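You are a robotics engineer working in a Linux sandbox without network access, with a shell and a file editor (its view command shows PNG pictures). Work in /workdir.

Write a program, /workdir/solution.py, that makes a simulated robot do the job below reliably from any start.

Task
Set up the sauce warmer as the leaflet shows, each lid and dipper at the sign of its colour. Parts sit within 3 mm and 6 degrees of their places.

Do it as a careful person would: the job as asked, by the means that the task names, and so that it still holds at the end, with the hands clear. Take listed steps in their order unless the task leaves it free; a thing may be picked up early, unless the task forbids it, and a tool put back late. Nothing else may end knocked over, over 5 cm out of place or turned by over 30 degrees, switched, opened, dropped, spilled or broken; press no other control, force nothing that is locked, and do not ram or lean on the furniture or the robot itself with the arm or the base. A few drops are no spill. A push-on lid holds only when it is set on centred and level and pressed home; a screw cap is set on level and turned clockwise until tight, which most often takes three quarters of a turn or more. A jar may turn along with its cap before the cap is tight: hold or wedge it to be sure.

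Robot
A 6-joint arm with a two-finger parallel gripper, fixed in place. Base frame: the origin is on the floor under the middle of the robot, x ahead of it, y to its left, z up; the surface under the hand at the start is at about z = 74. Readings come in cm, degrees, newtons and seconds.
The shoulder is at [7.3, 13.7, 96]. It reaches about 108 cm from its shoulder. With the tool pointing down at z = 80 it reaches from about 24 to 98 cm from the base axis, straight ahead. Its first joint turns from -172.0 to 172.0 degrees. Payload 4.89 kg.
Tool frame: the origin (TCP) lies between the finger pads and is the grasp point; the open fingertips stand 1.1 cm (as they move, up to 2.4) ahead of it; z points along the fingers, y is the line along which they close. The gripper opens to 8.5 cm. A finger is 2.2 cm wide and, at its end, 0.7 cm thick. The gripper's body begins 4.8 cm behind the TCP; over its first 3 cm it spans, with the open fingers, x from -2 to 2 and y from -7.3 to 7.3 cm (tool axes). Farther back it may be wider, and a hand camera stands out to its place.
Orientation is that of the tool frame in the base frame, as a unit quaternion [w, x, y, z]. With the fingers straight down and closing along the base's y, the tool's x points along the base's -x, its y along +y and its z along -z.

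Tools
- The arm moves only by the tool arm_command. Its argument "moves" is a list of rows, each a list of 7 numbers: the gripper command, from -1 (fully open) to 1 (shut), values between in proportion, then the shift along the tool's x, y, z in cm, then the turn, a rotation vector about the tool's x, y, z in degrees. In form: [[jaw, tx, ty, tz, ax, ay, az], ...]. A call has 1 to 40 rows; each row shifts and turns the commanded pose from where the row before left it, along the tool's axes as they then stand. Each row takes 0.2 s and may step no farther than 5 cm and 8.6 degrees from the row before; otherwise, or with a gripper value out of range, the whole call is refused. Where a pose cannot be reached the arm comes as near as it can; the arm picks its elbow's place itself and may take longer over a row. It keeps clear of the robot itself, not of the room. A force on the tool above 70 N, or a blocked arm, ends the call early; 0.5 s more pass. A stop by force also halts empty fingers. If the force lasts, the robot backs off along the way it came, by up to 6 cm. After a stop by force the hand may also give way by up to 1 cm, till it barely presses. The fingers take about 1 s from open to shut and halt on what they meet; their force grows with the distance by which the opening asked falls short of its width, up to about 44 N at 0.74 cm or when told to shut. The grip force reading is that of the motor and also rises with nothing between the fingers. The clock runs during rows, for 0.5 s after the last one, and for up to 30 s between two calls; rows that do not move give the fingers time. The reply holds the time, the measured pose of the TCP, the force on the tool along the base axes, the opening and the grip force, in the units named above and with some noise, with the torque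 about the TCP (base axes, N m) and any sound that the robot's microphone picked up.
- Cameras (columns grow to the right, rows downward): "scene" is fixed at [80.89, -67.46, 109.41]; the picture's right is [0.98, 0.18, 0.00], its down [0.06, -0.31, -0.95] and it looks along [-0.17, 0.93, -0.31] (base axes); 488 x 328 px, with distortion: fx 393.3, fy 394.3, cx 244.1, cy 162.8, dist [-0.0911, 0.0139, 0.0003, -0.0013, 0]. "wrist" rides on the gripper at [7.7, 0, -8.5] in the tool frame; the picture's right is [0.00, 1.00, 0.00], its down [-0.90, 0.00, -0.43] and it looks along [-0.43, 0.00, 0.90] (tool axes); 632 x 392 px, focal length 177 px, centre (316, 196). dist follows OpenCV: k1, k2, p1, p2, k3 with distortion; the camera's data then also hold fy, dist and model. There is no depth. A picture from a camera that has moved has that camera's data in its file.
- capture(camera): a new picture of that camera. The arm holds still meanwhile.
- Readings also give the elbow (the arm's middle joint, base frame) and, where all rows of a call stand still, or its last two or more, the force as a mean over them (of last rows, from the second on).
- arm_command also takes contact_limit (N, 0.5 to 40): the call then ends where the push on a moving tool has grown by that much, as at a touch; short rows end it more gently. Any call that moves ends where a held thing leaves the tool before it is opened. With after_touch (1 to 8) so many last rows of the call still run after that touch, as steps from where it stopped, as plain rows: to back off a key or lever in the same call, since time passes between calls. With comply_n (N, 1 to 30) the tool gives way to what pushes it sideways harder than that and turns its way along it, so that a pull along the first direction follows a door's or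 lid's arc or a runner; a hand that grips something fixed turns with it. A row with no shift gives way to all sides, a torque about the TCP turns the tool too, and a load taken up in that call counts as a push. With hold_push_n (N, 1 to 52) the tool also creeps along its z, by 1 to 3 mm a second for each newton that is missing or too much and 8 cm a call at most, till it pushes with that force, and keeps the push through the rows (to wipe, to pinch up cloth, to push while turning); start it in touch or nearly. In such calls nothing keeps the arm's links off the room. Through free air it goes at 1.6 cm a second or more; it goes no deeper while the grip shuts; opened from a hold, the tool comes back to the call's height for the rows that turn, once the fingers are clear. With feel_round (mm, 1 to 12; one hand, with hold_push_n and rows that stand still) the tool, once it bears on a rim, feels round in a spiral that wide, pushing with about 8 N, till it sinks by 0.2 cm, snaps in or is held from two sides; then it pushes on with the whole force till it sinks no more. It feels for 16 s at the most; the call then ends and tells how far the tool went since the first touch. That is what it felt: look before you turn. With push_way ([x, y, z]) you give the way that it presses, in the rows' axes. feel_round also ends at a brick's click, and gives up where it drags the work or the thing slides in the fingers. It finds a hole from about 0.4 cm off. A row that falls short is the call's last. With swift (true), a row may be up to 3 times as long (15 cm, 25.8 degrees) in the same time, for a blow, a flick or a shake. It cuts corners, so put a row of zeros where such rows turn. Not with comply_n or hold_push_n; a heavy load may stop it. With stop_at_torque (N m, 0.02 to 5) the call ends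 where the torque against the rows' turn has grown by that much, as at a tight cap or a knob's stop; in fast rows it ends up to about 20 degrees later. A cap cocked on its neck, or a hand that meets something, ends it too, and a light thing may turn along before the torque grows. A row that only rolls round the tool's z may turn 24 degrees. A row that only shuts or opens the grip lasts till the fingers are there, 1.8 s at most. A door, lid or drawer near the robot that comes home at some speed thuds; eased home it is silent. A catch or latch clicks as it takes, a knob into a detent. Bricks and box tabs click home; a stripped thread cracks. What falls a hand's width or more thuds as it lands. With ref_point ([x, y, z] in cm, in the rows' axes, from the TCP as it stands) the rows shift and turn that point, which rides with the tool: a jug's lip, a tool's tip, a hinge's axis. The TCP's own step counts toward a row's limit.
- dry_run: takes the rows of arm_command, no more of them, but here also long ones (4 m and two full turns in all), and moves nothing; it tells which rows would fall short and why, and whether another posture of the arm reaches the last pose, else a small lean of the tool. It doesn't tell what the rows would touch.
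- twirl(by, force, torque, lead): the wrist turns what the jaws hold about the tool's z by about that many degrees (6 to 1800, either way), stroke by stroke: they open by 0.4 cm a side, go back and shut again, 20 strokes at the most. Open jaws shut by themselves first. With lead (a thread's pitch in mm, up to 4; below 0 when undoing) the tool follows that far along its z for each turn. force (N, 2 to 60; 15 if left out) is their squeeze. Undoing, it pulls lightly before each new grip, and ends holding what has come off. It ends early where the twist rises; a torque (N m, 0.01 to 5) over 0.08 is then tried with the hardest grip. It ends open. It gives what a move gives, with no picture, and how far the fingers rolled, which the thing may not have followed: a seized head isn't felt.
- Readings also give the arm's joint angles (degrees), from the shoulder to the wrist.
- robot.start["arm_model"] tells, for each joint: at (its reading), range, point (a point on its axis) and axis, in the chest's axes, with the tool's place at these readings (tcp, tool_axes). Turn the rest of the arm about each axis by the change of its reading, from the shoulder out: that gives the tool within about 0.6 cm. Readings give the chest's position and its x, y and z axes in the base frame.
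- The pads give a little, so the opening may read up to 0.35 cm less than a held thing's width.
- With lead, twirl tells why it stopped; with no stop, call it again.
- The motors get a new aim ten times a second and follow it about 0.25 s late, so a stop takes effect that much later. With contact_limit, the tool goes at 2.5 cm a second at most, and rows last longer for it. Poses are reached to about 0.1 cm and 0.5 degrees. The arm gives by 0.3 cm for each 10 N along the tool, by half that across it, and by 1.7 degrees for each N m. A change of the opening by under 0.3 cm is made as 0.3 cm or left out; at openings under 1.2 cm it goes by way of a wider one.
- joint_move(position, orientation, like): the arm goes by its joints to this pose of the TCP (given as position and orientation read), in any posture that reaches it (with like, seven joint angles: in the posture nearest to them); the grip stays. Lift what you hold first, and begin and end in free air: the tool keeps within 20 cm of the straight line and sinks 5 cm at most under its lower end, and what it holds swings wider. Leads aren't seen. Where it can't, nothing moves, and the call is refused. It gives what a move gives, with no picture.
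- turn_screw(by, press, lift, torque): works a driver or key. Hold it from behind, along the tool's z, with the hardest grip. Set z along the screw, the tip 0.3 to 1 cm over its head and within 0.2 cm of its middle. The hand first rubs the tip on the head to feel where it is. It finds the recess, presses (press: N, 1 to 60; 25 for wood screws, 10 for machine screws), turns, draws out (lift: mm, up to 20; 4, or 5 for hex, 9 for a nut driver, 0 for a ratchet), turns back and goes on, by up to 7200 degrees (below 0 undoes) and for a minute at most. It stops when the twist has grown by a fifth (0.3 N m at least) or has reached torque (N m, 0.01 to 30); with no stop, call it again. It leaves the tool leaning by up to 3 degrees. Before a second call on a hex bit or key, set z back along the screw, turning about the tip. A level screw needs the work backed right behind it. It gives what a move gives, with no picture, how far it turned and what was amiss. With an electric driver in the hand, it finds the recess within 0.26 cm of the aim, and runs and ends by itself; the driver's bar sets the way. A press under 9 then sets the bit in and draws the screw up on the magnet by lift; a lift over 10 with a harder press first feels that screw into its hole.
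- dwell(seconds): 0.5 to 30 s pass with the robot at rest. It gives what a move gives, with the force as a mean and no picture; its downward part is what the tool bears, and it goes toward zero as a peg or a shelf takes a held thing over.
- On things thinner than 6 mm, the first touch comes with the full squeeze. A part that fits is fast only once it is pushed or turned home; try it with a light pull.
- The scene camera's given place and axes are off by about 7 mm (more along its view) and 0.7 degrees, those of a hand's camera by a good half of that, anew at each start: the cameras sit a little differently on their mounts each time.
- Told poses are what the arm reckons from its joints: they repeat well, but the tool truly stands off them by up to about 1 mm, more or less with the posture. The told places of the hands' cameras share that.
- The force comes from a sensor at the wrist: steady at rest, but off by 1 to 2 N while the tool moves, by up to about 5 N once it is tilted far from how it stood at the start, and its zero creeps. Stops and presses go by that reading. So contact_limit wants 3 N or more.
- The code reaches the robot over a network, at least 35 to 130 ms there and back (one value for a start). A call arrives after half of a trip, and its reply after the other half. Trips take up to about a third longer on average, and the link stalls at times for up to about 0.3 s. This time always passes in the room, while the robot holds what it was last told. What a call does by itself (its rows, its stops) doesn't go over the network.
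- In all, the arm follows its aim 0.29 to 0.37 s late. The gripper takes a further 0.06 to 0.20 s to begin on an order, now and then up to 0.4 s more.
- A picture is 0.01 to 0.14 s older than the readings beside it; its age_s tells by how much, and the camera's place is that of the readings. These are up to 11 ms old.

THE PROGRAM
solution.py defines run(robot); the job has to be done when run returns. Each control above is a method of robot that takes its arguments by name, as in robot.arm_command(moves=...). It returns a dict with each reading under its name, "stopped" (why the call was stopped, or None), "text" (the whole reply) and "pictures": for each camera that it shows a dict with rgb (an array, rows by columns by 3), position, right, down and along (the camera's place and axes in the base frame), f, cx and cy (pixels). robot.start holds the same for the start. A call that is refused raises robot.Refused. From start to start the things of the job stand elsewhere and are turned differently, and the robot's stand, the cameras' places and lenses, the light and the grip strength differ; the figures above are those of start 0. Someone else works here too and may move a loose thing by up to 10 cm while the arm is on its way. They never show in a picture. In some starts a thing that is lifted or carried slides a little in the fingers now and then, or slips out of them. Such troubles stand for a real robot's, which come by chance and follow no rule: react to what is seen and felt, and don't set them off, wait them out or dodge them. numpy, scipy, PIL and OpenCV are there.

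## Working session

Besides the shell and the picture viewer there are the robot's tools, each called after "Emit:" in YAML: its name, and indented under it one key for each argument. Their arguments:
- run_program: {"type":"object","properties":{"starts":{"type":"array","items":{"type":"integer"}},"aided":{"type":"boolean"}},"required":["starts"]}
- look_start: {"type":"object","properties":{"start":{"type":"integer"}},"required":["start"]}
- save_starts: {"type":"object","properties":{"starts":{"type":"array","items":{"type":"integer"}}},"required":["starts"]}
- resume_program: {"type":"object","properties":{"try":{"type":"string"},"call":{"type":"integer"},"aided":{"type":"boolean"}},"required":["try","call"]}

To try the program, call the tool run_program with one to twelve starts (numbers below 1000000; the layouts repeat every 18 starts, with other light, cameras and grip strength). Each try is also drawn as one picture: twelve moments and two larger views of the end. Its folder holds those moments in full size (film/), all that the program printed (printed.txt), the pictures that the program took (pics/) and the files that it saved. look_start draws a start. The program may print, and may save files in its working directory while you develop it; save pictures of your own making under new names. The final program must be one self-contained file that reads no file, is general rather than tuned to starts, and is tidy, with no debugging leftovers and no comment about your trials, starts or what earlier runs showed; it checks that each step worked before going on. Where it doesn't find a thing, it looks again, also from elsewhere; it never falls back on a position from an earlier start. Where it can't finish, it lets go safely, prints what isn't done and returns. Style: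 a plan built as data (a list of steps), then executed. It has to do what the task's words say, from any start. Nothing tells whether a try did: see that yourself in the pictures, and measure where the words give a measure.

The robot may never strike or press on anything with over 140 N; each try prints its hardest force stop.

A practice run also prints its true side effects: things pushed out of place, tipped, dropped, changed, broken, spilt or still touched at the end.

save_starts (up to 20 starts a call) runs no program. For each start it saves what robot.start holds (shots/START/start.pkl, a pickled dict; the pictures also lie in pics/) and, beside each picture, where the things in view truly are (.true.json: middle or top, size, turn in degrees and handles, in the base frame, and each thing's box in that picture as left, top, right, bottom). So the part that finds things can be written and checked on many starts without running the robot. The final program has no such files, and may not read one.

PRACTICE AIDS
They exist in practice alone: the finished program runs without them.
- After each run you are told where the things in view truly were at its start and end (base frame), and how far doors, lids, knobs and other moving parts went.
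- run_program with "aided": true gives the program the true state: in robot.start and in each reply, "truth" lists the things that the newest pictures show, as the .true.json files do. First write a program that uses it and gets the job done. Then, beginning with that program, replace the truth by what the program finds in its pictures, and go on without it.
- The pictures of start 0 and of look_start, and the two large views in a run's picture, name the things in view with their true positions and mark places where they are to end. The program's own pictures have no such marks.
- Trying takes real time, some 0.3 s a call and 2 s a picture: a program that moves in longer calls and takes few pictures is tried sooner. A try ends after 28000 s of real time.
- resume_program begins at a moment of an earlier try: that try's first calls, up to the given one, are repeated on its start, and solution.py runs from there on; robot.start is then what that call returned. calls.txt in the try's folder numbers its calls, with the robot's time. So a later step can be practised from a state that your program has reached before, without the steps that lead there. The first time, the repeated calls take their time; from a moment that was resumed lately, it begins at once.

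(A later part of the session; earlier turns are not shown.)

```bash
cd /workdir && cat src/d_vision.py src/h_scout.py src/p_plan.py src/r_run.py
```

```text
# ------------------------------------------------------------------------------------ vision

def ramp(values, zero, one):
    return np.clip((values - zero) / (one - zero), 0, 1)


def sample(image, pixels):
    """Interpolated values of an image at an array of pixels of shape (n, m, 2)."""
    if not pixels.size:
        return np.zeros(pixels.shape[:2] + image.shape[2:])
    return cv2.remap(image, pixels.astype(np.float32), None, cv2.INTER_LINEAR,
                     borderMode=cv2.BORDER_REPLICATE)


def grain(tones):
    """The way across a picture's edges, as cosine and sine of twice its angle; both are 0 off the edges."""
    dx, dy = (cv2.Sobel(tones, -1, *order, scale=1 / 8) for order in ((1, 0), (0, 1)))
    xx, yy, xy = (np.einsum("ijk,ijk->ij", a, b) for a, b in ((dx, dx), (dy, dy), (dx, dy)))
    return (xx - yy) / (xx + yy + 0.003), 2 * xy / (xx + yy + 0.003)


class Mount:
    """How the hand camera truly sits, as a pose in the frame of the camera as it is told."""

    def __init__(self):
        self.pose = np.eye(4)


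class View:
    """One picture of the hand camera."""

    def __init__(self, picture, opening, mount):
        self.rgb, self.mount = picture["rgb"], mount
        self.focal, self.centre = picture["f"], np.array([picture["cx"], picture["cy"]]) - 0.5
        self.told = shift(picture["position"])
        axes = np.c_[picture["right"], picture["down"], picture["along"]]
        self.told[:3, :3] = Rotation.from_matrix(axes).as_matrix()
        self.free = self.mask_gripper(opening)
        self.carried = []       # the (shape, pose) in the fingers, which hides things in this view alone

    def mask_gripper(self, opening):
        mask = np.zeros(self.rgb.shape[:2], np.uint8)
        to_camera = inverse(CAMERA_IN_TOOL @ self.mount.pose)
        for outline, half in finger_blocks(opening):
            corners = moved(to_camera, [(x, y, z) for y, z in outline for x in (-half, half)])
            pixels = corners[:, :2] / np.maximum(corners[:, 2:], 0.5) * self.focal + self.centre
            cv2.fillConvexPoly(mask, cv2.convexHull(np.int32(pixels.round())), 1)
        mask[[0, -1]] = mask[:, [0, -1]] = 1
        return ndimage.distance_transform_edt(mask == 0).astype(np.float32)

    @property
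    def camera(self):
        return self.told @ self.mount.pose

    @property
    def eye(self):
        return self.camera[:3, 3]

    def tones(self):
        """The picture, smoothed, with edges in shade about as strong as edges in light."""
        smooth = cv2.GaussianBlur(self.rgb.astype(np.float32), (0, 0), 0.55)
        return np.log(smooth + 0.25 * np.median(smooth))

    @property
    def hsv(self):
        """Hue, saturation and brightness, without the cast that shows on the grey gripper."""
        gripper = self.rgb[ndimage.binary_erosion(self.free == 0, iterations=8)].mean(0)
        balanced = np.float32(self.rgb * (gripper[1] / gripper / 255))
        return cv2.cvtColor(cv2.GaussianBlur(balanced, (0, 0), 0.7), cv2.COLOR_RGB2HSV)

    def colours(self):
        """For each colour, how well each pixel fits it."""
        hue, strength, light = cv2.split(self.hsv)

        def hued(middle, half):
            return ramp(abs(wrapped(hue - middle)), half + 5, half) * ramp(light, 0.06, 0.12)
        grey = ramp(strength, 0.27, 0.17)
        return {"red": hued(3, 13) * ramp(strength, 0.42, 0.55),
                "green": hued(118, 30) * ramp(strength, 0.22, 0.35),
                "yellow": hued(45, 7) * ramp(strength, 0.52, 0.64),
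                "wood": hued(39, 7) * ramp(strength, 0.18, 0.26),
                "grey": grey, "white": grey * ramp(light / np.median(light), 0.9, 1.25)}

    def project(self, points):
        """Pixels and depths of points."""
        local = moved(inverse(self.camera), points)
        depth = np.maximum(local[..., 2], 0.01)
        return local[..., :2] / depth[..., None] * self.focal + self.centre, depth

    def directions(self, points, tangents):
        """The pixels of edge points, and the ways along and across their edges in the picture."""
        pixels = self.project(points)[0]
        along = unit(self.project(points + 0.05 * tangents)[0] - pixels)
        return pixels, along, np.c_[-along[:, 1], along[:, 0]]

    def shows(self, pixels, margin=0):
        """Which pixels lie in the picture and off the gripper."""
        column = np.clip(pixels[..., 0].round(), 0, self.free.shape[1] - 1).astype(int)
        row = np.clip(pixels[..., 1].round(), 0, self.free.shape[0] - 1).astype(int)
        return self.free[row, column] > margin

    def sees(self, points, bodies):
        """Which points are in the picture and not behind any of the (shape, pose) bodies."""
        seen, eye = self.shows(self.project(points)[0]), self.eye
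        ways = unit(points - eye)
        for shape, pose in [*bodies, *self.carried]:
            to_body = moved(pose, shape.middle) - eye
            near = seen & (norm(np.cross(ways, to_body)) < shape.radius)
            if near.any():
                to_shape = inverse(pose)
                seen[near] = ~shape.hides(moved(to_shape, points[near]), moved(to_shape, eye))
        return seen

    def edges_of(self, shape, pose, others):
        """The visible edge points of a shape and their tangents, in the shape's frame."""
        points, tangents = shape.edges_from(moved(inverse(pose), self.eye))
        placed, turned = moved(pose, points), tangents @ pose[:3, :3].T
        pixels, _, across = self.directions(placed, turned)
        keep = norm(np.cross(unit(placed - self.eye), turned)) > 0.25
        keep &= self.shows(pixels + 3 * across) & self.shows(pixels - 3 * across)
        keep[keep] = self.sees(placed[keep], [(shape, pose), *others])
        _, apart = np.unique(pixels[keep] // 1.5 @ (1, 1000), return_index=True)
        return points[keep][apart], tangents[keep][apart]

    def measure(self, points, tangents, reach):
        """Looks across modelled edges for the picture's edges, as far as reach pixels.

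        Gives for each point the offset found in pixels, how clear the edge is (0 to 1), and how
        fast the point's pixel crosses the edge when the point shifts along the base axes.
        """
        (pixels, along, across), depth = self.directions(points, tangents), self.project(points)[1]
        steps = np.arange(-round(2 * reach) - 2, round(2 * reach) + 3) / 2
        lines = pixels[:, None] + steps[:, None] * across[:, None]
        before, middle, after = (sample(self.tones, lines + side * along[:, None])
                                 for side in (-1.2, 0, 1.2))
        profile = (before + middle + after) / 3
        slope = norm(profile[:, 2:] - profile[:, :-2])
        drift = norm(after - before)[:, 1:-1] / 2.4
        steps = steps[1:-1]
        peak = (slope[:, 1:-1] >= slope[:, 2:]) & (slope[:, 1:-1] > slope[:, :-2])
        clear = ramp(slope, 0.02, 0.1) * ramp(drift / (slope + 1e-6), 0.55, 0.25)
        merit = peak * (clear * np.sqrt(slope) * np.exp(-(steps / reach) ** 2))[:, 1:-1]
        rows, best = np.arange(len(points)), merit.argmax(1) + 1
        a, b, c = (slope[rows, best + k] for k in (-1, 0, 1))
        offset = steps[best] + 0.25 * np.clip((a - c) / np.minimum(a - 2 * b + c, -1e-9), -1, 1)
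        rate = np.c_[across * self.focal, -(across * (pixels - self.centre)).sum(1)] / depth[:, None]
        return offset, clear[rows, best] * (merit.max(1) > 0), rate @ self.camera[:3, :3].T


def edge_equations(view, pose, pivot, edges, reach):
    """Weighted equations for a small shift and turn of a shape about a point of its own, from one view."""
    points = moved(pose, edges[0])
    offset, clear, rate = view.measure(points, edges[1] @ pose[:3, :3].T, reach)
    weight = np.sqrt(clear / (1 + (offset / (0.4 * reach)) ** 2))
    rate = rate * weight[:, None]
    arms = points - moved(pose, pivot)
    return np.c_[rate, np.radians(np.cross(arms, rate))], offset * weight, points


def travel(arm, world, goal, then=()):
    """Takes the hand, and what it holds, by a clear route to a pose from which it can go on to others."""
    routes = world.routes(arm.pose, goal, arm.opening, world.obstacles(), world.carried)
    route = next((route for route in itertools.islice(routes, 8) if arm.can_follow(route, then)), None)
    if route is None:
        raise Trouble("there is no clear route")
    if not arm.follow(route):
        raise Trouble(f"the arm was stopped on its way: {arm.stopped}")


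# ----------------------------------------------------------------------------------- looking

RESTING = (0.1, 0.1, 0.02, 0.5, 0.5, 1.5)         # how a thing may have moved on what it rests on
SLIDING = (0.1, 0.1, 0.002, 0.005, 0.005, 1.5)    # and the base, which stays flat on the board
PERCHES = (-1.0, 0.0, 1.6, 2.6, 10.3, 11.1)       # heights of the table, the board and the warmer's parts


class Scout:
    """Looks for things with the hand camera, and keeps the world's account of them true."""

    def __init__(self, arm, world):
        self.arm, self.world, self.kinds, self.base = arm, world, make_kinds(), None
        self.vain_searches = 0      # after each, the camera looks from another side

    def look_at(self, spot, distance, turn=0, lean=0):
        """The view down on a point in the board's frame, in a list that is empty if none can be had."""
        world, arm = self.world, self.arm
        target, yaw = moved(world.board, spot), heading(world.board) + 90 + turn
        outward = cross(unit((target - arm.links.shoulder) * (1, 1, 0)), Z)
        for back, tilt in itertools.product((0, 6, 12), (0, 10, -10, 20, -20, 30, -30, 40, 50)):
            pose = tool_pose(target, yaw, tilt * outward - lean * spin(yaw * Z)[:3, 1])
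            pose = pose @ shift(-2, 0, -CAMERA_IN_TOOL[2, 3] - distance - back)
            if world.hand_clearance([pose], arm.opening, world.obstacles(), world.carried) > 2.7:
                with contextlib.suppress(Trouble):
                    travel(arm, world, pose)
                    view = arm.look()
                    view.carried = [(world.carried[0], arm.pose @ world.carried[1])] if world.load else []
                    return [view]
        return []

    def survey(self, xs, ys, distance=32, turn=0):
        """Views down on a grid of points in the board's frame."""
        return [view for row, y in enumerate(ys) for x in xs[::(-1) ** row]
                for view in self.look_at((x, y, 0), distance, turn)]

    def find_board(self):
        """Finds the board from high up, turning to either side until it shows; gives the views."""
        world, shape, views = self.world, board_shape(), []
        ahead = np.degrees(np.arctan2(self.arm.pose[1, 3], self.arm.pose[0, 3]))
        for bearing in ahead + np.array([0, 30, -30, 60, -60, 90, -90]):
            for reach in (48, 56, 64):
                with contextlib.suppress(Trouble):
                    travel(self.arm, world, tool_pose(spin(bearing * Z)[:3, :3] @ (reach, 0, TABLE_HEIGHT + 48),
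                                                      bearing))
                    views.append(self.arm.look())
                    break
            if len(views) >= 3:
                sweep = Sweep(views, world.board, (-60, -110), (120, 110), 1.0)
                for guess in sweep.guesses(shape, [spin(yaw * Z) for yaw in range(0, 180, 2)], 1):
                    found = fitted(shape, guess, views, (), give=(5, 5, 0.1, 0.1, 0.1, 5), reaches=(6, 4, 3, 2))
                    if found.support > 0.1:
                        pose = found.pose
                        world.board = pose if pose[:2, 1] @ pose[:2, 3] > 0 else pose @ spin(180 * Z)
                        world.furniture = [table_shape()]
                        return views
        raise Trouble("the board is not to be seen")

    def find_base(self, views):
        """Finds the warmer's base, and on it how the camera truly sits; gives the near views."""
        world, kind = self.world, self.kinds["base"]
        for shifted in (0, 8, -8):
            if shifted:
                views += self.survey((shifted - 15, shifted + 15), (shifted, 0), 38)
            found = search(Sweep(views, world.board, (-45, -25), (45, 30), 0.4), kind, kind.rests, 1, [], [])
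            if found:
                x, y, _ = moved(inverse(world.board), found[0].pose[:3, 3])
                near = [view for turn, lean in ((0, -8), (-60, 15), (-120, 15), (0, 25), (60, 15), (120, 15))
                        for view in self.look_at((x, y - 1.5, DECK), 24, turn, lean)]
                pose = calibrate(self.arm.mount, kind.shape, found[0].pose, near + views)
                if match(kind.shape, pose, near).support > 0.5:
                    self.base = Thing(kind, pose)
                    world.things.append(self.base)
                    return near
                self.arm.mount.pose = np.eye(4)
        raise Trouble("the warmer's base is not to be seen")

    def note(self, sweep, kind, count):
        """Adds up to count parts of a kind, standing or else lying, to the world; tells how many."""
        world, others = self.world, self.world.bodies()
        stands = [(kind.stand, np.eye(4))] if kind.stand else []
        found = search(sweep, kind, kind.rests, count, others, others, stands)
        if len(found) < count and not stands:
            found = search(sweep, kind, kind.rests + kind.falls, count, others, others)
        for candidate in found:
            world.things.append(Thing(kind, candidate.pose))
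            if stands:
                world.stands[world.things[-1]] = kind.stand, candidate.pose
        return len(found)

    def find_all(self, wanted):
        """Finds the board, the base, the leaflet and the parts, whose kinds wanted counts."""
        world, board = self.world, board_shape()
        high = self.find_board()
        views = self.survey((-36, -12, 12, 36), (-11, 12))
        views += self.find_base(views)[1::2]
        world.board = fit(board, world.board, views, world.bodies(), give=(3, 3, 0.5, 0.1, 0.1, 3),
                          reaches=(6, 4, 3, 2, 1.5))
        world.board[2, 3] = self.base.pose[2, 3]
        missing = wanted + collections.Counter(["leaflet"])
        for margin, xs, ys, distance in ((0, (), (), 0), (8, (-46, -24, 0, 24, 46), (-16, 0, 16), 26),
                                         (20, (-60, -30, 0, 30, 60), (-18, 20), 44)):
            views += self.survey(xs, ys, distance)
            sweep = Sweep(views, world.board, (-56 - margin, -22), (56 + margin, 38 + margin))
            coarse = Sweep(views + high, world.board, (-50, 10), (50, 70), 0.5)
            for name, kind in self.kinds.items():
                if missing[name]:
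                    missing[name] -= self.note(coarse if name == "leaflet" else sweep, kind, missing[name])
            if not missing.total():
                return
        raise Trouble("not to be seen: " + ", ".join(missing.elements()))

    def candidates(self, thing, sweep, seats=()):
        """Matches for a lost thing, the best first. If none is good, it may lean or lie on others."""
        world, kind, riders = self.world, thing.kind, self.world.riders(thing)
        others = [*world.bodies(*riders), (world.furniture[0], world.board)]
        twins = [(shape, pose) for shape, pose in others if shape is kind.shape]
        along = [(rider.kind.shape, inverse(thing.pose) @ rider.pose) for rider in riders]

        def borne(matches):
            return [found for found in matches if is_sound(kind.shape, found, others, twins)
                    and overlaps(kind.shape, found.pose, others, [], depth=-0.7)]
        found = borne(fit_at_rest(kind, guess, sweep, world.bodies(), (0.4, 0.4, 0.3, 8, 8, 8))
                      for guess in (thing.pose, *seats))
        if all(candidate.merit < 0.78 for candidate in found):
            found += search(sweep, kind, kind.rests + kind.falls, 2, others, twins, along)
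        if all(candidate.merit < 0.7 for candidate in found) and kind.shape.dyed:
            spots = [spot for spot in sweep.spots(kind.shape.dyed[0])
                     if clearance(np.array([[*spot, 0]]), world.bodies()) > 0.15]
            found += borne(fit_at_rest(kind, guess, sweep, world.bodies(), (0.5, 0.5, 0.7, 8, 8, 15))
                           for spot in spots[:3] for guess in poses_about(kind.shape, spot, sweep.views))
        if all(candidate.merit < 0.58 for candidate in found):
            found += borne(search(sweep, kind, [(turn, PERCHES) for turn in kind.slants()], 4, others, twins, along))
        return sorted(found, key=lambda candidate: -candidate.merit)

    def sweep_round(self, thing, views, reach, cell):
        x, y, _ = moved(inverse(self.world.board), thing.middle)
        reach += thing.kind.shape.radius
        return Sweep(views[:], self.world.board, (x - reach, max(y - reach, -24)), (x + reach, y + reach),
                     cell * (2 if thing.kind.shape.radius > 20 else 1))

    def examine(self, thing, pose, views):
        """Looks from near by for a thing at about a pose, and notes it as it shows; adds to the views."""
        world, shape = self.world, thing.kind.shape
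        world.relocate(thing, pose)
        thing.lost = False
        spot = moved(inverse(world.board), thing.middle)
        near = [view for turn in (0, -100, 100) for view in self.look_at(spot, 17 + shape.radius, turn, 15)]
        views += near
        if thing.place is not None:
            self.refit(self.base, near)
        thing.lost = True
        found = self.candidates(thing, self.sweep_round(thing, near or views, 3, 0.2))
        if found and found[0].edges > 1.25 * SURE:
            world.relocate(thing, right_way_up(shape, found[0].pose, near or views))
            thing.lost = False

    def find_again(self, thing, seats):
        """Looks for a lost thing in some seats and round where it was, and for what it may have upset."""
        world, views, last = self.world, [], thing.pose
        x, y, _ = moved(inverse(world.board), thing.middle)
        if thing.kind.name == "leaflet":
            world.stands.pop(thing, None)
        for spread, distance in ((7, 29), (15, 33), (30, 38)):
            xs, ys = (x - spread, x + spread), np.clip((y - spread, y + spread), -20, 24)
            views += self.survey(xs, ys, distance, wrapped(70 * self.vain_searches))
            for candidate in self.candidates(thing, self.sweep_round(thing, views, 1.5 * spread + 6, 0.25), seats)[:2]:
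                self.examine(thing, candidate.pose, views)
                if not thing.lost:
                    for other in world.things:
                        other.lost |= other is not thing and other.place is None and self.has_left(other, views)
                    return
            world.relocate(thing, last)
        self.vain_searches += 1
        raise Gone(f"the {thing.kind.name} is not to be seen any more")

    def refit(self, thing, views, give=RESTING):
        """Fits a thing to views near its known pose. False if they show that it is not there."""
        shape, give = thing.kind.shape, SLIDING if thing is self.base else give
        found = fitted(shape, thing.pose, views, self.world.bodies(thing), give=give, reaches=(3, 2, 1.5, 1.2))
        there = found.support > SURE and norm(moved(found.pose, shape.middle) - thing.middle) < 0.6
        if there:
            self.world.relocate(thing, found.pose)
        return there or found.shown < 0.08

    def has_left(self, thing, views):
        """Whether views show a thing's spot well, and the thing not on it."""
        shape, others = thing.kind.shape, self.world.bodies(thing)
        views = [view for view in views if norm(thing.middle - view.eye) < 30 + shape.radius]
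        if thing.lost or not views:
            return False
        found = fitted(shape, thing.pose, views, others, give=RESTING, reaches=(3, 1.5))
        return found.shown > 0.25 and found.edges + 0.15 * found.colours < 0.3

    def confirm(self, thing, view):
        """Makes sure that a thing and the loose ones round it are where they were."""
        gone = [] if self.refit(thing, [view]) else [thing]
        gone += [other for other in self.world.things
                 if other is not thing and other.place is None and self.has_left(other, [view])]
        if gone:
            raise Missing(gone)


# -------------------------------------------------------------------------------------- plan

@dataclass(frozen=True, eq=False)
class Step:
    """One part to put in its place, given in the frame of the warmer's base."""
    name: str
    kind: str
    place: np.ndarray
    onto: tuple = ()        # the steps whose parts carry this one; without any, the base does
    over: tuple = ()        # other steps whose parts it covers


def make_plan():
    """The leaflet's steps. Seen from the signs, its colours run yellow, green, red."""
    places = (("left", -PITCH, "yellow"), ("middle", 0, "green"), ("right", PITCH, "red"))
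    plate_top = DECK + PANEL_HEIGHT + PLATE_THICKNESS
    pot_top = plate_top + RIM_THICKNESS
    return [
        *(Step(f"{side} candle", "candle", shift(x, CANDLE_Y, DECK)) for side, x, _ in places),
        Step("left panel", "panel", shift(-PANEL_X, CANDLE_Y, DECK)),
        Step("right panel", "panel", shift(PANEL_X, CANDLE_Y, DECK)),
        Step("top plate", "plate", shift(0, CANDLE_Y, DECK + PANEL_HEIGHT), ("left panel", "right panel"),
             tuple(f"{side} candle" for side, _, _ in places)),
        *(Step(f"{side} pot", "pot", shift(x, CANDLE_Y, pot_top - POT_HEIGHT), ("top plate",))
          for side, x, _ in places),
        *(Step(f"{colour} lid", f"{colour} lid", shift(x, CANDLE_Y, pot_top - LID_PLUG), (f"{side} pot",))
          for side, x, colour in places),
        *(Step(f"{colour} dipper", f"{colour} dipper", shift(x, DIPPER_Y, DECK)) for _, x, colour in places),
        *(Step(f"{colour} sign", f"{colour} sign", shift(x, SIGN_Y, DECK)) for _, x, colour in places)]


def run(robot):
    plan = make_plan()
    worker = Worker(robot, plan)
    try:
        worker.scout.find_all(collections.Counter(step.kind for step in plan))
        worker.build()
    except (Trouble, robot.Refused) as error:
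        print("giving up:", error)
    worker.withdraw()
    undone = [step.name for step in worker.undone()]
    print("not done: " + ", ".join(undone) if undone else "the warmer is set up")
```

```bash
cd /workdir && cat src/e_search.py; cat lg.sh; cat show.py | head -50
```

```text
SURE = 0.33         # from this support on, a thing counts as found


def fit(shape, pose, views, others, give, reaches, axes=np.eye(3), pivot=None):
    """The pose near the given one at which the shape's edges meet those of the pictures.

    give tells how far it may be expected to shift along the axes and to turn about them, round
    the pivot or else its middle.
    """
    pivot = shape.middle if pivot is None else pivot
    frame = np.kron(np.eye(2), axes)
    stiffness = frame @ np.diag(1 / np.square(give, dtype=float)) @ frame.T
    total = np.zeros(6)
    for reach in reaches:
        edges = [view.edges_of(shape, pose, others) for view in views]
        for _ in range(3):
            matrix, vector = stiffness.copy(), -stiffness @ total
            for view, seen in zip(views, edges):
                if len(seen[0]):
                    rows, offsets, _ = edge_equations(view, pose, pivot, seen, reach)
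                    matrix += rows.T @ rows / reach
                    vector += rows.T @ offsets / reach
            step = np.linalg.solve(matrix, vector)
            total += step
            pose = nudged(pose, step[:3], step[3:], moved(pose, pivot))
    return pose


@dataclass(frozen=True)
class Match:
    """How well pictures bear out a shape at a pose: its edges and its colours, each from 0 to 1."""
    pose: np.ndarray
    edges: float
    colours: float
    shown: float        # how much of it the pictures would show, all added up

    @property
    def support(self):
        return self.edges * self.colours

    @property
    def merit(self):
        return self.support * self.shown ** 0.2


def match(shape, pose, views, others=()):
    met, count, agreed = 0.0, 0, collections.defaultdict(list)
    for view in views:
        points, tangents = view.edges_of(shape, pose, others)
        if len(points):
            offset, clear, _ = view.measure(moved(pose, points), tangents @ pose[:3, :3].T, 1.5)
            met += (clear * ramp(abs(offset), 1.4, 0.6)).sum()
            count += len(points)
        for colour, patch in shape.colours_at(pose).items():
            patch = patch[view.sees(patch, others)]
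            if len(patch):
                agreed[colour] += list(sample(view.colours[colour], view.project(patch)[0][None])[0])
    coloured = min((np.mean(values) for values in agreed.values()), default=1.0)
    return Match(pose, met / (count + 10), ramp(coloured, 0.15, 0.65), count / len(shape.points))


def fitted(shape, guess, views, others, give, reaches=(4, 3, 2, 1.5, 1.2)):
    return match(shape, fit(shape, guess, views, others, give, reaches), views, others)


class Glance:
    """A view of a part in the fingers. Its methods take and give the part's pose in the tool's frame.

    One view tells little about distance. But between the pads a part all but only slides straight
    up or down, under its weight or a push, and turns about the closing line.
    """

    def __init__(self, shape, view, tool, others):
        self.shape, self.view, self.tool, self.others = shape, view, tool, others
        self.plumb = spin(np.degrees(np.arctan2(-tool[2, 0], -tool[2, 2])) * Y)[:3, :3]     # its z is down

    def match(self, held):
        return match(self.shape, self.tool @ held, [self.view], self.others)

    def fit(self, held, give, reaches=(2, 1.5, 1.2)):
        return inverse(self.tool) @ fit(self.shape, self.tool @ held, [self.view], self.others, give, reaches,
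                                        self.tool[:3, :3] @ self.plumb, inverse(held)[:3, 3])

    def cover(self, held):
        """The pixels that the part's dyed solid would cover, each as a vote by its colour."""
        if not self.shape.dyed:
            return np.zeros(1)
        colour, doubt, corners = self.shape.dyed
        hull = cv2.convexHull(np.int32(16 * self.view.project(moved(self.tool @ held, corners))[0]))
        covered = cv2.fillConvexPoly(np.zeros(self.view.free.shape, np.uint8), hull, 1, shift=4)
        return (1.4 + doubt) * self.view.colours[colour][covered * self.view.free > 0] - doubt

    def doubt(self, offsets, turn):
        """How much better than no slide a slide has to explain the pictures."""
        return 0.03 + 0.04 * np.hypot(norm(offsets @ self.plumb / (0.1, 0.3, 0.5)), turn / 5) ** 0.7

    def slides(self, held):
        """A few poses after a slide that is large enough to show plainly, all with strong edges."""
        view, pose = self.view, self.tool @ held
        outline, tangents = view.edges_of(self.shape, pose, self.others)
        if not len(outline):
            return []
        some = slice(None, None, len(outline) // 60 + 1)
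        outline, tangents = outline[some], tangents[some]
        before, _, across = view.directions(moved(pose, outline), tangents @ pose[:3, :3].T)
        grid = np.mgrid[-0.18:0.19:0.06, 0:1, -1.2:2.31:0.07][:, :, 0].T @ self.plumb.T
        offsets, angles, merits = grid.reshape(-1, 3), np.arange(-24, 24.1, 0.5), []
        for angle in angles:
            pixels, _ = view.project(moved(self.tool, moved(spin(angle * Y) @ held, outline) + offsets[:, None]))
            slope = norm(sample(view.tones, pixels + across / 2) - sample(view.tones, pixels - across / 2))
            merits.append(np.where(view.shows(pixels), np.tanh(slope / 0.1), 0.3).mean(1) - self.doubt(offsets, angle))
        merits = np.reshape(merits, (-1, *grid.shape[:2]))
        peaks = np.where(merits == ndimage.maximum_filter(merits, (11, 7, 13)), merits, -1).ravel()
        guesses = [shift(offsets[index % len(offsets)]) @ spin(angles[index // len(offsets)] * Y) @ held
                   for index in np.argsort(-peaks)[:4]]
        return [slid for slid in (self.fit(guess, (0.02, 0.05, 0.07, 1, 1.5, 1)) for guess in guesses)
                if abs(((view.project(moved(self.tool @ slid, outline))[0] - before) * across).sum(1)).max() > 1.8]


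def likeliest_hold(held, slides, glances):
    """Of a part's pose in the hand, give or take a pixel, and some after slides, the one best borne out."""
    def merit(options):
        return np.mean([glance.match(option).edges + glance.cover(option).sum() / area
                        for glance, option in zip(glances, options)])

    def merit_of_slide(slid):
        slide = slid @ inverse(held)
        return merit([slid] * len(glances)) - glances[0].doubt(slide[:3, 3], norm(spin_of(slide)))
    area = max(len(glances[0].cover(held)), 300)
    still = merit([glance.fit(held, (0.02, 0.02, 0.04, 0.3, 0.4, 0.3), [1.2]) for glance in glances])
    return max([slid for slid in slides if merit_of_slide(slid) > still], key=merit_of_slide, default=held)


def calibrate(mount, shape, pose, views):
    """Finds how the camera sits on the hand from views of one level shape; gives the shape's pose."""
    stiffness = np.diag(1 / np.square([3, 3, 3, 0.001, 0.001, 10] + [0.5] * 6))
    for reach in (7, 6, 5, 4, 3, 2, 1.5, 1.2, 1.2):
        edges = [view.edges_of(shape, pose, ()) for view in views]
        for _ in range(4):
            matrix, vector = stiffness.copy(), np.zeros(12)
            for view, seen in zip(views, edges):
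                rows, offsets, points = edge_equations(view, pose, shape.middle, seen, reach)
                axes, rate = view.camera[:3, :3], rows[:, :3]
                rows = np.c_[rows, -rate @ axes, -np.radians(np.cross(points - view.eye, rate)) @ axes]
                matrix += rows.T @ rows
                vector += rows.T @ offsets
            step = np.linalg.solve(matrix, vector)
            pose = nudged(pose, step[:3], step[3:6], moved(pose, shape.middle))
            mount.pose = mount.pose @ shift(step[6:9]) @ spin(step[9:])
    return pose


class Sweep:
    """Level slices through a region, each holding the edges and colours that views see there.

    Only what truly lies in a slice falls on the same cells from all views, so sliding a shape's
    level edges over the slices finds it without a first guess.
    """

    def __init__(self, views, frame, low, high, cell=0.25):
        self.views, self.frame, self.cell = views, frame, cell
        x, y = np.meshgrid(*[np.arange(a, b, cell) for a, b in zip(low, high)])
        self.grid, self.slices = np.dstack([x, y, 0 * x]), {}

    def slice(self, level):
        if level not in self.slices:
            points = np.float32(moved(self.frame, self.grid + 2 * level * self.cell * Z))
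            sums, weights = {}, 0.03
            for view in self.views:
                pixels, _ = view.project(points)
                ways = points - view.eye
                nearness = 120 * self.cell * ways[..., 2] / (ways ** 2).sum(-1)
                weight = np.float32(view.shows(pixels, 4) * np.square(nearness ** 2))
                layers = {name: sample(image, pixels) for name, image in view.colours.items()}
                layers["cos"], layers["sin"] = grain(sample(view.tones, pixels))
                for name, layer in layers.items():
                    sums[name] = sums.get(name, 0) + layer * weight
                weights += weight
            self.slices[level] = {name: cv2.GaussianBlur(layer / weights, (0, 0), 0.6)
                                  for name, layer in sums.items()}
        return self.slices[level]

    def gather(self, name, points, weights, window):
        """For each cell of a window, the weighted mean of a layer at points laid out from it."""
        (top, bottom), (left, right) = window
        total = np.zeros((bottom - top, right - left), np.float32)
        cells = np.rint(points / self.cell / (1, 1, 2)).astype(int)
        for (x, y, level), weight in zip(cells.tolist(), weights.tolist()):
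            row, column = max(top + y, 0), max(left + x, 0)
            part = self.slice(level)[name][row:max(bottom + y, 0), column:max(right + x, 0)]
            if part.size:
                covered = total[row - top - y:, column - left - x:][:len(part), :part.shape[1]]
                cv2.scaleAdd(part, weight, covered, covered)
        return total / len(points)

    def score(self, shape, lie, allowed):
        """The score at each allowed cell for a shape that lies in a given way over it."""
        whole = [(0, size) for size in allowed.shape]
        score = allowed * np.min([self.gather(colour, patch, np.ones(len(patch)), whole)
                                  for colour, patch in shape.colours_at(lie).items()], axis=0)
        score *= score > 0.2
        if score.any():
            window = [(cells.min(), cells.max() + 1) for cells in np.nonzero(score)]
            eye = moved(inverse(lie), 500 * Z)
            points, tangents = shape.edges_from(eye)
            tangents = tangents @ lie[:3, :3].T
            keep = np.flatnonzero((abs(tangents[:, 2]) < 0.7) & ~shape.hides(points, eye))
            keep = keep[::len(keep) // 200 + 1]
            points, doubled = moved(lie, points[keep]), 2 * np.arctan2(tangents[keep, 1], tangents[keep, 0])
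            score[tuple(slice(*span) for span in window)] *= (
                0.15 - self.gather("cos", points, np.cos(doubled), window)
                - self.gather("sin", points, np.sin(doubled), window))
        return score

    def guesses(self, shape, lies, count, taken=()):
        """The likeliest poses of a shape whose middle is not over a (shape, pose) body in taken."""
        allowed = np.ones(self.grid.shape[:2], bool)
        for body, pose in taken:
            local = moved(inverse(pose) @ self.frame, self.grid)
            if abs(pose[2, 2]) > 0.7:
                allowed &= ((local < body.bounds[0]) | (local > body.bounds[1]))[..., :2].any(-1)
        best, which = np.zeros(allowed.shape, np.float32), np.zeros(allowed.shape, int)
        for index, lie in enumerate(lies):
            score = self.score(shape, lie, allowed)
            which[score > best] = index
            best = np.maximum(best, score)
        rows, columns = np.nonzero((best == ndimage.maximum_filter(best, 7)) & (best > 0.04))
        around = cv2.dilate(best, np.uint8(abs(np.hypot(*np.mgrid[-5:6, -5:6]) - 4.5) < 0.6))
        order = np.argsort((0.85 * around - best)[rows, columns])[:count]       # peaks before ridges
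        return [self.frame @ shift(self.grid[row, column]) @ lies[which[row, column]]
                for row, column in zip(rows[order], columns[order])]

    def spots(self, colour):
        """The points at which several views agree on seeing a colour, the surest first."""
        ballots = [np.float32((view.free > 0) * (1.5 * view.colours[colour] - 0.5)) for view in self.views]
        points = [moved(self.frame, self.grid + z * Z) for z in np.arange(-1.5, 20, 2 * self.cell)]
        votes = ndimage.gaussian_filter([sum(sample(ballot, view.project(level)[0])
                                             for ballot, view in zip(ballots, self.views)) for level in points], 1)
        lumps, count = ndimage.label(votes > np.maximum(1.1, 0.8 * ndimage.maximum_filter(votes, (7, 15, 15))))
        order = np.argsort(-ndimage.maximum(votes, lumps, np.arange(1, count + 1))) + 1 if count else []
        return [moved(self.frame, self.grid[0, 0] + (0, 0, -1.5) + self.cell * np.array([column, row, 2 * level]))
                for level, row, column in ndimage.center_of_mass(votes, lumps, order)]


def poses_about(shape, spot, views, count=8):
    """The likeliest poses, turned any way, of a shape whose dyed solid lies at a spot."""
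    centre, some = shape.dyed[2].mean(0), slice(None, None, len(shape.points) // 70 + 1)
    arms, tangents = shape.points[some] - centre, shape.tangents[some]
    step = 40 / norm(arms).max()
    turns = Rotation.from_euler("ZXZ", [
        (yaw, tilt, roll - yaw) for tilt in np.arange(step / 2, 180, step) for roll in range(0, 360, 30)
        for yaw in np.arange(0, 360, step / np.sin(np.radians(tilt)))], degrees=True).as_matrix()
    scores = np.where((turns[:, 2] @ arms.T).min(1) + spot[2] > TABLE_HEIGHT - 1, 0, -np.inf)
    for view in sorted(views, key=lambda view: norm(view.eye - spot))[:5]:
        cos, sin = (cv2.GaussianBlur(layer * (view.free > 3), (0, 0), 1.2) for layer in grain(view.tones))
        for batch in np.array_split(np.flatnonzero(np.isfinite(scores)), 30):
            pixels, ahead = (view.project(spot + points @ turns[batch].swapaxes(1, 2))[0]
                             for points in (arms, arms + 0.05 * tangents))
            x, y = np.moveaxis(unit(ahead - pixels), -1, 0)
            scores[batch] += (sample(cos, pixels) * (y * y - x * x) - sample(sin, pixels) * 2 * x * y).sum(1)
    for _ in range(count):
        pose = shift(spot)
        pose[:3, :3] = turns[scores.argmax()]
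        scores[norm(arms[::8] @ (turns - pose[:3, :3]).swapaxes(1, 2)).max(1) < 1.5] = -np.inf
        yield pose @ shift(-centre)


def ways_to_lie(kind, turn, height):
    """Poses of a part at rest, headed every way, with its coloured spot over the origin."""
    shape, pose = kind.shape, spin(turn)
    spot = next(iter(shape.colours_at(pose).values())).mean(0)
    points = moved(pose, shape.outline)
    pose = shift(-spot[0], -spot[1], height - points[:, 2].min()) @ pose
    upright = abs(pose[2, 2]) > 0.999
    if kind.symmetry == 0:
        turns = [0] if upright else np.arange(0, 360, 30 if pose[2, 2] > 0.9 else 15)
    else:
        step = min(15, 40 / norm((points - spot)[:, :2]).max())
        turns = np.arange(0, 360 / kind.symmetry if upright else 360, max(step, 3))
    return [spin(angle * Z) @ pose for angle in turns]


def overlaps(shape, pose, others, taken, depth=0.25):
    """Whether a shape reaches into one of the other (shape, pose) bodies, or lies within a taken one."""
    def inside(point, body):
        return (np.minimum(point - body.bounds[0], body.bounds[1] - point) > -0.3).all()
    return (any(body.distance(moved(inverse(at) @ pose, shape.outline), 0).min() < -depth for body, at in others)
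            or any(inside(moved(inverse(at) @ pose, shape.middle), body) for body, at in taken))


def is_sound(shape, found, others, taken):
    return found.support > SURE and found.shown > 0.3 and not overlaps(shape, found.pose, others, taken, depth=0.4)


def fit_at_rest(kind, guess, sweep, others, give):
    """The match of a part that may be shifted and turned by give.

    If it all but stands upright, it does; and so for standing on the board or the table.
    """
    shape, views = kind.shape, sweep.views
    found = fitted(shape, guess, views, others, give)
    tilt = swing(found.pose[:3, 2], Z)
    if norm(tilt) > 14:
        return found
    upright = nudged(found.pose, turn=tilt, about=moved(found.pose, shape.middle))
    for floor in sweep.frame[2, 3] - np.array([0, BOARD_THICKNESS]):
        if abs(upright[2, 3] - floor) < 0.4:
            upright[2, 3], give = floor, (*give[:2], 0.01)
    level = fitted(shape, upright, views, others, (*give[:3], 0.01, 0.01, 8), (3, 2, 1.5, 1.2))
    leans = kind.tumbles and np.radians(norm(tilt)) * shape.radius > 0.35 and found.support > level.support + 0.05
    return found if leans else level


def search(sweep, kind, rests, count, others, taken, along=()):
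    """The matches of up to count parts of a kind that lie in one of the rests, the best first.

    The other bodies may hide a part, as may those along with it, whose poses are in its frame and
    which keep it from tilting.
    """
    shape, tilt, candidates, found = kind.shape, 0.5 if along else 8, [], []
    for turn, heights in rests:
        lies = [lie for height in heights for lie in ways_to_lie(kind, turn, height)]
        for guess in sweep.guesses(shape, lies, count + 2, taken):
            if not overlaps(shape, guess, others, taken, depth=0.25 * len(heights)):
                hiding = [*others, *((body, guess @ at) for body, at in along)]
                candidates.append(fit_at_rest(kind, guess, sweep, hiding, (1, 1, 0.2 * len(heights), tilt, tilt, 8)))
    for candidate in sorted(candidates, key=lambda candidate: -candidate.support):
        chosen = [(shape, other.pose) for other in found]
        if len(found) < count and is_sound(shape, candidate, [*others, *chosen], [*taken, *chosen]):
            found.append(candidate)
    return found


PLAIN = 0.08        # a face without a mark has less contrast than this


def right_way_up(shape, pose, views):
    """The pose of a part, turned over if need be so that it has its mark where the views show one."""
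    if not shape.mark:
        return pose
    points, facing = shape.mark

    def contrast(pose):
        at, way = moved(pose, points), pose[:3, :3] @ facing
        seen = [sample(view.tones, view.project(at)[0][None])[0].std(0).sum() for view in views
                if unit(view.eye - at.mean(0)) @ way >= 0.3 * norm(way)]
        return np.median(seen) if seen else PLAIN
    return max(pose, pose @ nudged(shift(shape.middle), turn=180 * Y) @ shift(-shape.middle), key=contrast)
#!/bin/bash
# lg.sh RUNPREFIX [from] [to]: compact log
f=$(ls -d /workdir/runs/$1* | head -1)/log.txt
awk -v a=${2:-0} -v b=${3:-99999} '{n=substr($1,2)+0; if ($1!~/^\[/ || (n>=a && n<=b)) print}' $f | sed -e 's/  */ /g' -e 's/-0\. /0 /g' -e 's/\b0\. /0 /g' -e 's/\[ /[/g' -e 's/ \]/]/g' -e 's/\b0\.\([0-9]\)/.\1/g' -e "s/, 'push_way[^}]*//" -e 's/; the commanded pose[^|]*//' | cut -c1-${W:-170}
# show.py RUN idx...|tag=.. : overlays of the logged fits
from dev import *
kinds=make_kinds()
def fits(run): return pickle.load(open(glob.glob(f'/workdir/runs/{run}*/fits.pkl')[0],'rb'))
def views(run,F):
    d=glob.glob(f'/workdir/runs/{run}*/')[0]; m=Mount(); m.pose=F['mount']; out=[]
    caps=[int(l.split()[0]) for l in open(d+'calls.txt') if 'capture' in l]; files=sorted(glob.glob(d+'pics/*_wrist.png'),key=lambda f:int(f.split('/')[-1].split('_')[0])); files=[f for f in files if '/000_' not in f]
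    for n,op,tool in F['views']:
        v=View(loadpic(files[caps.index(n)][:-4]),op,m); v.tool=tool; v.n=n; out.append(v)
    return out
def others(F): return [(kinds[n].shape,p) for n,p in F['others']]+[(kinds[n].stand,p) for n,p in F['stands']]
if __name__=='__main__':
    run=sys.argv[1]; A=fits(run); ims=[]
    for a in sys.argv[2:]:
        n,_,kind=a.partition(':')
        for F in [F for F in A if F['views'][-1][0]==int(n) and (kind in F['kind'])][:1]:
            v=views(run,F)[-1]; im=overlay(v,[(kinds[F['kind']].shape,F['pose'])],pad=25,size=(500,400)); cv2.putText(im,f"{n} {F['tag']} {F['kind']}",(3,14),0,.5,(0,255,255),1); ims.append(im)
    grid(ims,min(3,len(ims)))
```

```bash
cd /workdir && cat src/x_debug.py
```

```text
# ---- development only
import pickle, time, os, sys, traceback
np.set_printoptions(precision=2, suppress=True, linewidth=200)
_L = open('log.txt', 'w', buffering=1); _S = dict(n=0, W=None, step='', fits=[], calls=0, done=[], troubles=0)
_RES = open('/workdir/resume.txt').read().strip() if os.path.exists('/workdir/resume.txt') else None
_MAXT = int(open('/workdir/maxtrouble.txt').read()) if os.path.exists('/workdir/maxtrouble.txt') else 999
def LOG(*a): print(f"[{_S['calls']}]", *a, file=_L)
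_KEYS = 'clock,position,orientation,ft_force,mean force,wrist_torque,gripper_width,grip_force,joint angles,elbow,joints allow a turn about the tool\'s z of,chest position,chest axes'.split(',')
class _Robot:
    def __init__(s, r, start): s.r = r; s.start = start; s.Refused = r.Refused
    def __getattr__(s, n):
        def f(**k):
            rep = getattr(s.r, n)(**k); _S['calls'] += 1
            if isinstance(rep, dict) and rep.get('truth'): _S['truth'] = rep['truth']
            if n == 'arm_command':
                _S['rep'] = rep; extra = [l for l in rep['text'].strip().split('\n') if l.split(':')[0] not in _KEYS and not l.startswith('stopped')]
                if extra or rep['stopped'] and 'as much as was asked' not in rep['stopped']: LOG('   CMD', {a: b for a, b in k.items() if a != 'moves'}, rep['stopped'], '|', extra)
            if n == 'dry_run' and 'fall short' in rep['text']: LOG('   DRY', rep['text'][:100])
            return rep
        return f
_look = Arm.look
def look(s):
    v = _look(s); v.n = _S['calls']; v.opening = s.opening; v.tool = s.pose; return v
Arm.look = look
def rel(a, b, shape):
    d = inverse(a) @ b; return f"{moved(d, shape.middle) - shape.middle} {spin_of(d).round(1)}"
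def keep(tag, thing, views, before, pose=None):
    W = _S['W']; _S['fits'].append(dict(tag=tag, step=_S['step'], kind=thing.kind.name, before=before, pose=(thing.pose if pose is None else pose).copy(), views=[(v.n, v.opening, v.tool) for v in views], mount=W.arm.mount.pose, board=W.world.board, place=thing.place,
        carried=[(W.world.load.kind.name, p) for _, p in views[0].carried if W.world.load and thing is not W.world.load],
        others=[(t.kind.name, t.pose.copy()) for t in W.world.things if t is not thing], stands=[(t.kind.name, p) for t, (_, p) in W.world.stands.items()]))
def wrap(cls, name):
    def deco(g):
        f = getattr(cls, name); setattr(cls, name, lambda s, *a, **k: g(f, s, *a, **k))
    return deco
def mm(m): return f'e{m.edges:.2f} c{m.colours:.1f} s{m.shown:.1f}'
@wrap(Scout, 'refit')
def _(f, s, thing, views, *a, **k):
    b = thing.pose.copy(); r = f(s, thing, views, *a, **k); m = match(thing.kind.shape, thing.pose, views, s.world.bodies(thing))
    keep('refit', thing, views, b)
    if not r or gap(b, thing.pose)[0] > .1 or m.support < .45: LOG('  refit', thing.kind.name, r, mm(m), rel(b, thing.pose, thing.kind.shape))
    return r
@wrap(Scout, 'has_left')
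def _(f, s, thing, views):
    r = f(s, thing, views)
    if r: LOG('  LEFT', thing.kind.name, mm(match(thing.kind.shape, thing.pose, views, s.world.bodies(thing)))); keep('left', thing, views, thing.pose)
    return r
@wrap(Worker, 'check_hold')
def _(f, s, **k):
    h0 = s.world.carried[1]; v = f(s, **k); b = s.arm.pose @ h0; t = s.world.load; c, v.carried = v.carried, []; p = c[0][1]; m = match(s.world.grasp.profile or t.kind.shape, p, [v], s.world.bodies()); keep('hold', t, [v], b, p); v.carried = c
    R = s.arm.pose[:3, :3]; g = gap(p, b); t.pose = p
    LOG('  hold' if g[0] < (.25 if k or s.world.grasp.wedging else .001) and g[1] < 3 else '  SLID', f'w{s.arm.opening:.2f}', mm(m), (p - b)[:3, 3] @ R, (spin_of(p @ inverse(b)) @ R).round(1), truly(t)); return v
_lh = likeliest_hold
def likeliest_hold(held, slides, glances):
    r = _lh(held, slides, glances)
    if len(glances) > 1 and r is held: LOG('  no slide after all')
    return r
@wrap(Worker, 'pick')
def _(f, s, T):
    g = T.grasp; a, b = T.source @ g.tool, T.goal @ g.tool
    LOG(f"{_S['step']}: pick at {moved(inverse(s.world.board), T.thing.middle).round(1)} tilt {angle_between(T.source[:3,2],Z):.0f} cost {T.cost:.1f} w{g.width} lean {angle_between(a[:3,2],-Z):.0f}/{angle_between(b[:3,2],-Z):.0f} clr {s.world.pick_clearance(T.thing,g,T.source):.1f}/{s.world.place_clearance(T.thing,g,T.goal):.1f} hid {s.world.hidden(T.thing, raised(T.goal, T.thing.kind.entry + .5), g):.1f}")
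    return f(s, T)
@wrap(World, 'way_up')
def _(f, s, start, pose):
    r = f(s, start, pose)
    if len(r) != len(way_out(s.load.kind.shape, pose, s.grasp)): LOG('  SIDESTEP', (r[1] - r[0])[:3, 3] @ s.board[:3, :3])
    return r
@wrap(Worker, 'is_home')
def _(f, s, goal):
    r = f(s, goal); LOG('  home', r, (s.arm.pose @ s.world.carried[1] - goal)[:3, 3] @ s.scout.base.pose[:3, :3], 'stopped' if s.arm.stopped else 'no stop'); return r
def truly(t):
    T = [u for u in _S.get('truth', []) if all(w in u['name'] for w in t.kind.name.split())]
    if not T: return ''
    u = min(T, key=lambda u: norm(u['centre'] - t.middle)); R = _S['W'].scout.base.pose[:3, :3]; B = [b for b in _S['truth'] if 'base' in b['name']]
    if B: _S['tb'] = shift(*B[0]['centre'][:2], B[0]['foot_top_z'][0]) @ spin(B[0]['yaw'] * Z)
    return f"| true {(u['centre'] - t.middle) @ R} tilt {u['tilt']}" + (f" inbase {(u['centre'] - _S['tb'][:3, 3]) @ spin(heading(_S['W'].scout.base.pose) * Z)[:3, :3]}" if 'tb' in _S and t.place is not None else '')
@wrap(Worker, 'check_seat')
def _(f, s, t, views):
    p = t.place; f(s, t, views); q, t.place = t.place, p
    LOG('  SITS', t.kind.name, q is not None and not t.lost, rel(s.scout.base.pose @ p, t.pose, t.kind.shape), truly(t)); t.place = q
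@wrap(Scout, 'examine')
def _(f, s, t, pose, views):
    n = len(views); f(s, t, pose, views); keep('exam', t, views[n:] or views, pose); LOG('  examine', t.kind.name, not t.lost, mm(match(t.kind.shape, t.pose, views[n:] or views, s.world.bodies(t))), rel(pose, t.pose, t.kind.shape), truly(t))
def dump(s):
    w = s.world; T = w.things + ([w.load] if w.load else [])
    pickle.dump(dict(things=[(t.kind.name, t.pose, t.place, t.lost) for t in T], stands={T.index(t): p for t, (_, p) in w.stands.items()}, board=w.board, mount=s.arm.mount.pose, jaw=s.arm.jaw,
        calls=_S['calls'], start={k: v for k, v in s.arm.robot.start.items() if k != 'pictures'}, rep={k: v for k, v in _S['rep'].items() if k != 'pictures'},
        v2=1, load=w.load and (w.grasp.tool, w.grasp.width, w.grasp.cost, w.grasp.sidle, w.grasp.wedging, w.grasp.grounded, w.grasp.rearing, w.grasp.profile is not None)), open(f"state{_S['calls']}.pkl", 'wb'))
def restore(s, D):
    w = s.world; T = [Thing(s.scout.kinds[n], p, pl, h and 'v2' in D) for n, p, pl, h in D['things']]; w.things = list(T); s.scout.base = [t for t in T if t.kind.name == 'base'][0]
    w.stands = {T[i]: (T[i].kind.stand, p) for i, p in D['stands'].items()}; w.board = D['board']; w.furniture = [table_shape()]; s.arm.mount.pose = D['mount']; s.arm.jaw = D['jaw']; s.arm.note(D['rep'])
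    _S['calls'] = D['calls']; _S['rep'] = D['rep']
    if D['load']: w.load = w.things.pop(); w.grasp = Grasp(*D['load'][:7], profile=next(g.profile for g in w.load.kind.grasps if g.profile) if D['load'][7] else None)
@wrap(Worker, 'attempt')
def _(f, s, step):
    dump(s); _S['step'] = step.name; return f(s, step)
@wrap(Worker, 'recover')
def _(f, s, tr):
    if tr: LOG(' TROUBLE', tr, moved(inverse(s.world.board), s.arm.pose[:3, 3]).round(1)); _S['troubles'] += 1
    if _S['troubles'] > _MAXT: raise KeyboardInterrupt
    if tr and s.world.load: dump(s)
    return f(s, tr)
@wrap(Worker, '__init__')
def _(f, s, *a):
    _S['W'] = s; return f(s, *a)
@wrap(Scout, 'find_again')
def _(f, s, t, *a):
    b = t.middle; r = f(s, t, *a); LOG('  found again', t.kind.name, moved(inverse(s.world.board), b).round(1), '->', moved(inverse(s.world.board), t.middle).round(1), f'tilt {angle_between(t.pose[:3,2],Z):.0f}'); return r
@wrap(Scout, 'candidates')
def _(f, s, t, sweep, seats=()):
    keep('cand', t, sweep.views, t.pose); _S['fits'][-1].update(seats=list(seats), grid=(sweep.grid[0, 0, :2], sweep.grid[-1, -1, :2], sweep.cell), lost=[u.lost for u in s.world.things if u is not t]); r = f(s, t, sweep, seats)
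    LOG('  cands', [f"{mm(x)} {moved(inverse(s.world.board) @ x.pose, t.kind.shape.middle).round(1)} t{angle_between(x.pose[:3,2],Z):.0f}" for x in r[:3]]); return r
@wrap(Scout, 'find_all')
def _(f, s, w):
    if _RES: return restore(_S['W'], pickle.load(open('/workdir/' + _RES, 'rb')))
    r = f(s, w); LOG('board', s.world.board[:3, 3], round(heading(s.world.board), 1), 'mount', s.arm.mount.pose[:3, 3], spin_of(s.arm.mount.pose), 'base', s.base.pose[:3, 3], spin_of(spin(-heading(s.base.pose) * Z) @ s.base.pose)); return r
_search = search
def search(sweep, kind, rests, count, *a, **k):
    t = time.process_time(); r = _search(sweep, kind, rests, count, *a, **k)
    if len(r) < count or min(x.support for x in r) < .45 or _S['step']: LOG('  search', kind.name, len(rests), [mm(x) for x in r], f'{time.process_time()-t:.0f}s')
    return r
import json
_INJ = json.load(open('/workdir/inject.txt')) if os.path.exists('/workdir/inject.txt') else None
if _INJ:
    _S.update(tried=collections.Counter(), quit=set(), per=collections.Counter())
    @wrap(Worker, 'undone')
    def _(f, s):
        bad = set(_S['quit'])
        for st in s.plan:
            if bad & set(st.onto): bad.add(st.name)
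        return [st for st in f(s) if st.name not in bad and any(t.kind.name == st.kind and t.place is None for t in s.world.things + [s.world.load] * bool(s.world.load)) + (not s.world.things) and not any(w in st.name for w in _INJ['skip'])]
    @wrap(Worker, 'recover')
    def _(f, s, tr):
        if tr:
            _S['per'][_S['step']] += 9 if 'any more' in str(tr) else 3 if 'no grasp' in str(tr) else 0 if 'test drop' in str(tr) else 1
            if _S['per'][_S['step']] > 5:
                LOG(' QUIT', _S['step'], tr); _S['quit'].add(_S['step']); _S['step'] = ''
                if s.world.load and s.holds(): s.put_aside()
                if 'any more' in str(tr): s.world.things[:] = [t for t in s.world.things if not t.lost]; _S['gone'] = _S.get('gone', 0) + 1
                if _S.get('gone', 0) > 1: raise KeyboardInterrupt
                for t in s.world.things: t.lost = False
                return
        return f(s, tr)
    @wrap(Worker, 'insert')
    def _(f, s, step):
        if 'rng' not in _S: _S['rng'] = np.random.default_rng(int(1000 * abs(s.world.board[0, 3])) + _INJ.get('seed', 0))
        _S['drop'] = _S['tried'][step.name] < _INJ.get('n', 1) and _S['rng'].random() < _INJ['p'].get(step.kind.split()[-1], 0); _S['tried'][step.name] += 1
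        try: return f(s, step)
        finally: _S['drop'] = False
    @wrap(Arm, 'follow')
    def _(f, s, poses, **k):
        if not _S.get('drop'): return f(s, poses, **k)
        _S['drop'] = False; n = max(2, int(len(poses) * _S['rng'].uniform(*_INJ.get('at', (.15, 1.05))))); poses = (poses + poses[-1:] * 9)[:n + 2]
        if len(poses) > 30: f(s, poses[:-20]); poses = poses[-20:]
        rows = s.rows(poses + poses[-1:] * 3); wide = max(1 - 2 * (s.opening + 1.5) / FULL_OPENING, -1)
        for r in rows[-5:]: r[0] = wide
        s.note(s.robot.arm_command(moves=rows)); LOG(' INJECT', _S['step'], moved(inverse(_S['W'].world.board), s.pose[:3, 3]).round(1))
        f(s, [s.pose] * 2); s.stopped = 'test drop'; return False
_run = run
def run(robot):
    t = time.time()
    try: _run(_Robot(robot, pickle.load(open('/workdir/' + _RES, 'rb'))['start'] if _RES else robot.start))
    except KeyboardInterrupt: LOG('too many troubles')
    except Exception: LOG(traceback.format_exc()); raise
    finally:
        pickle.dump(_S['fits'], open('fits.pkl', 'wb')); LOG('END', f'{time.time()-t:.0f}s real, cpu {time.process_time():.0f}s, clock', _S['rep'].get('clock'))
```

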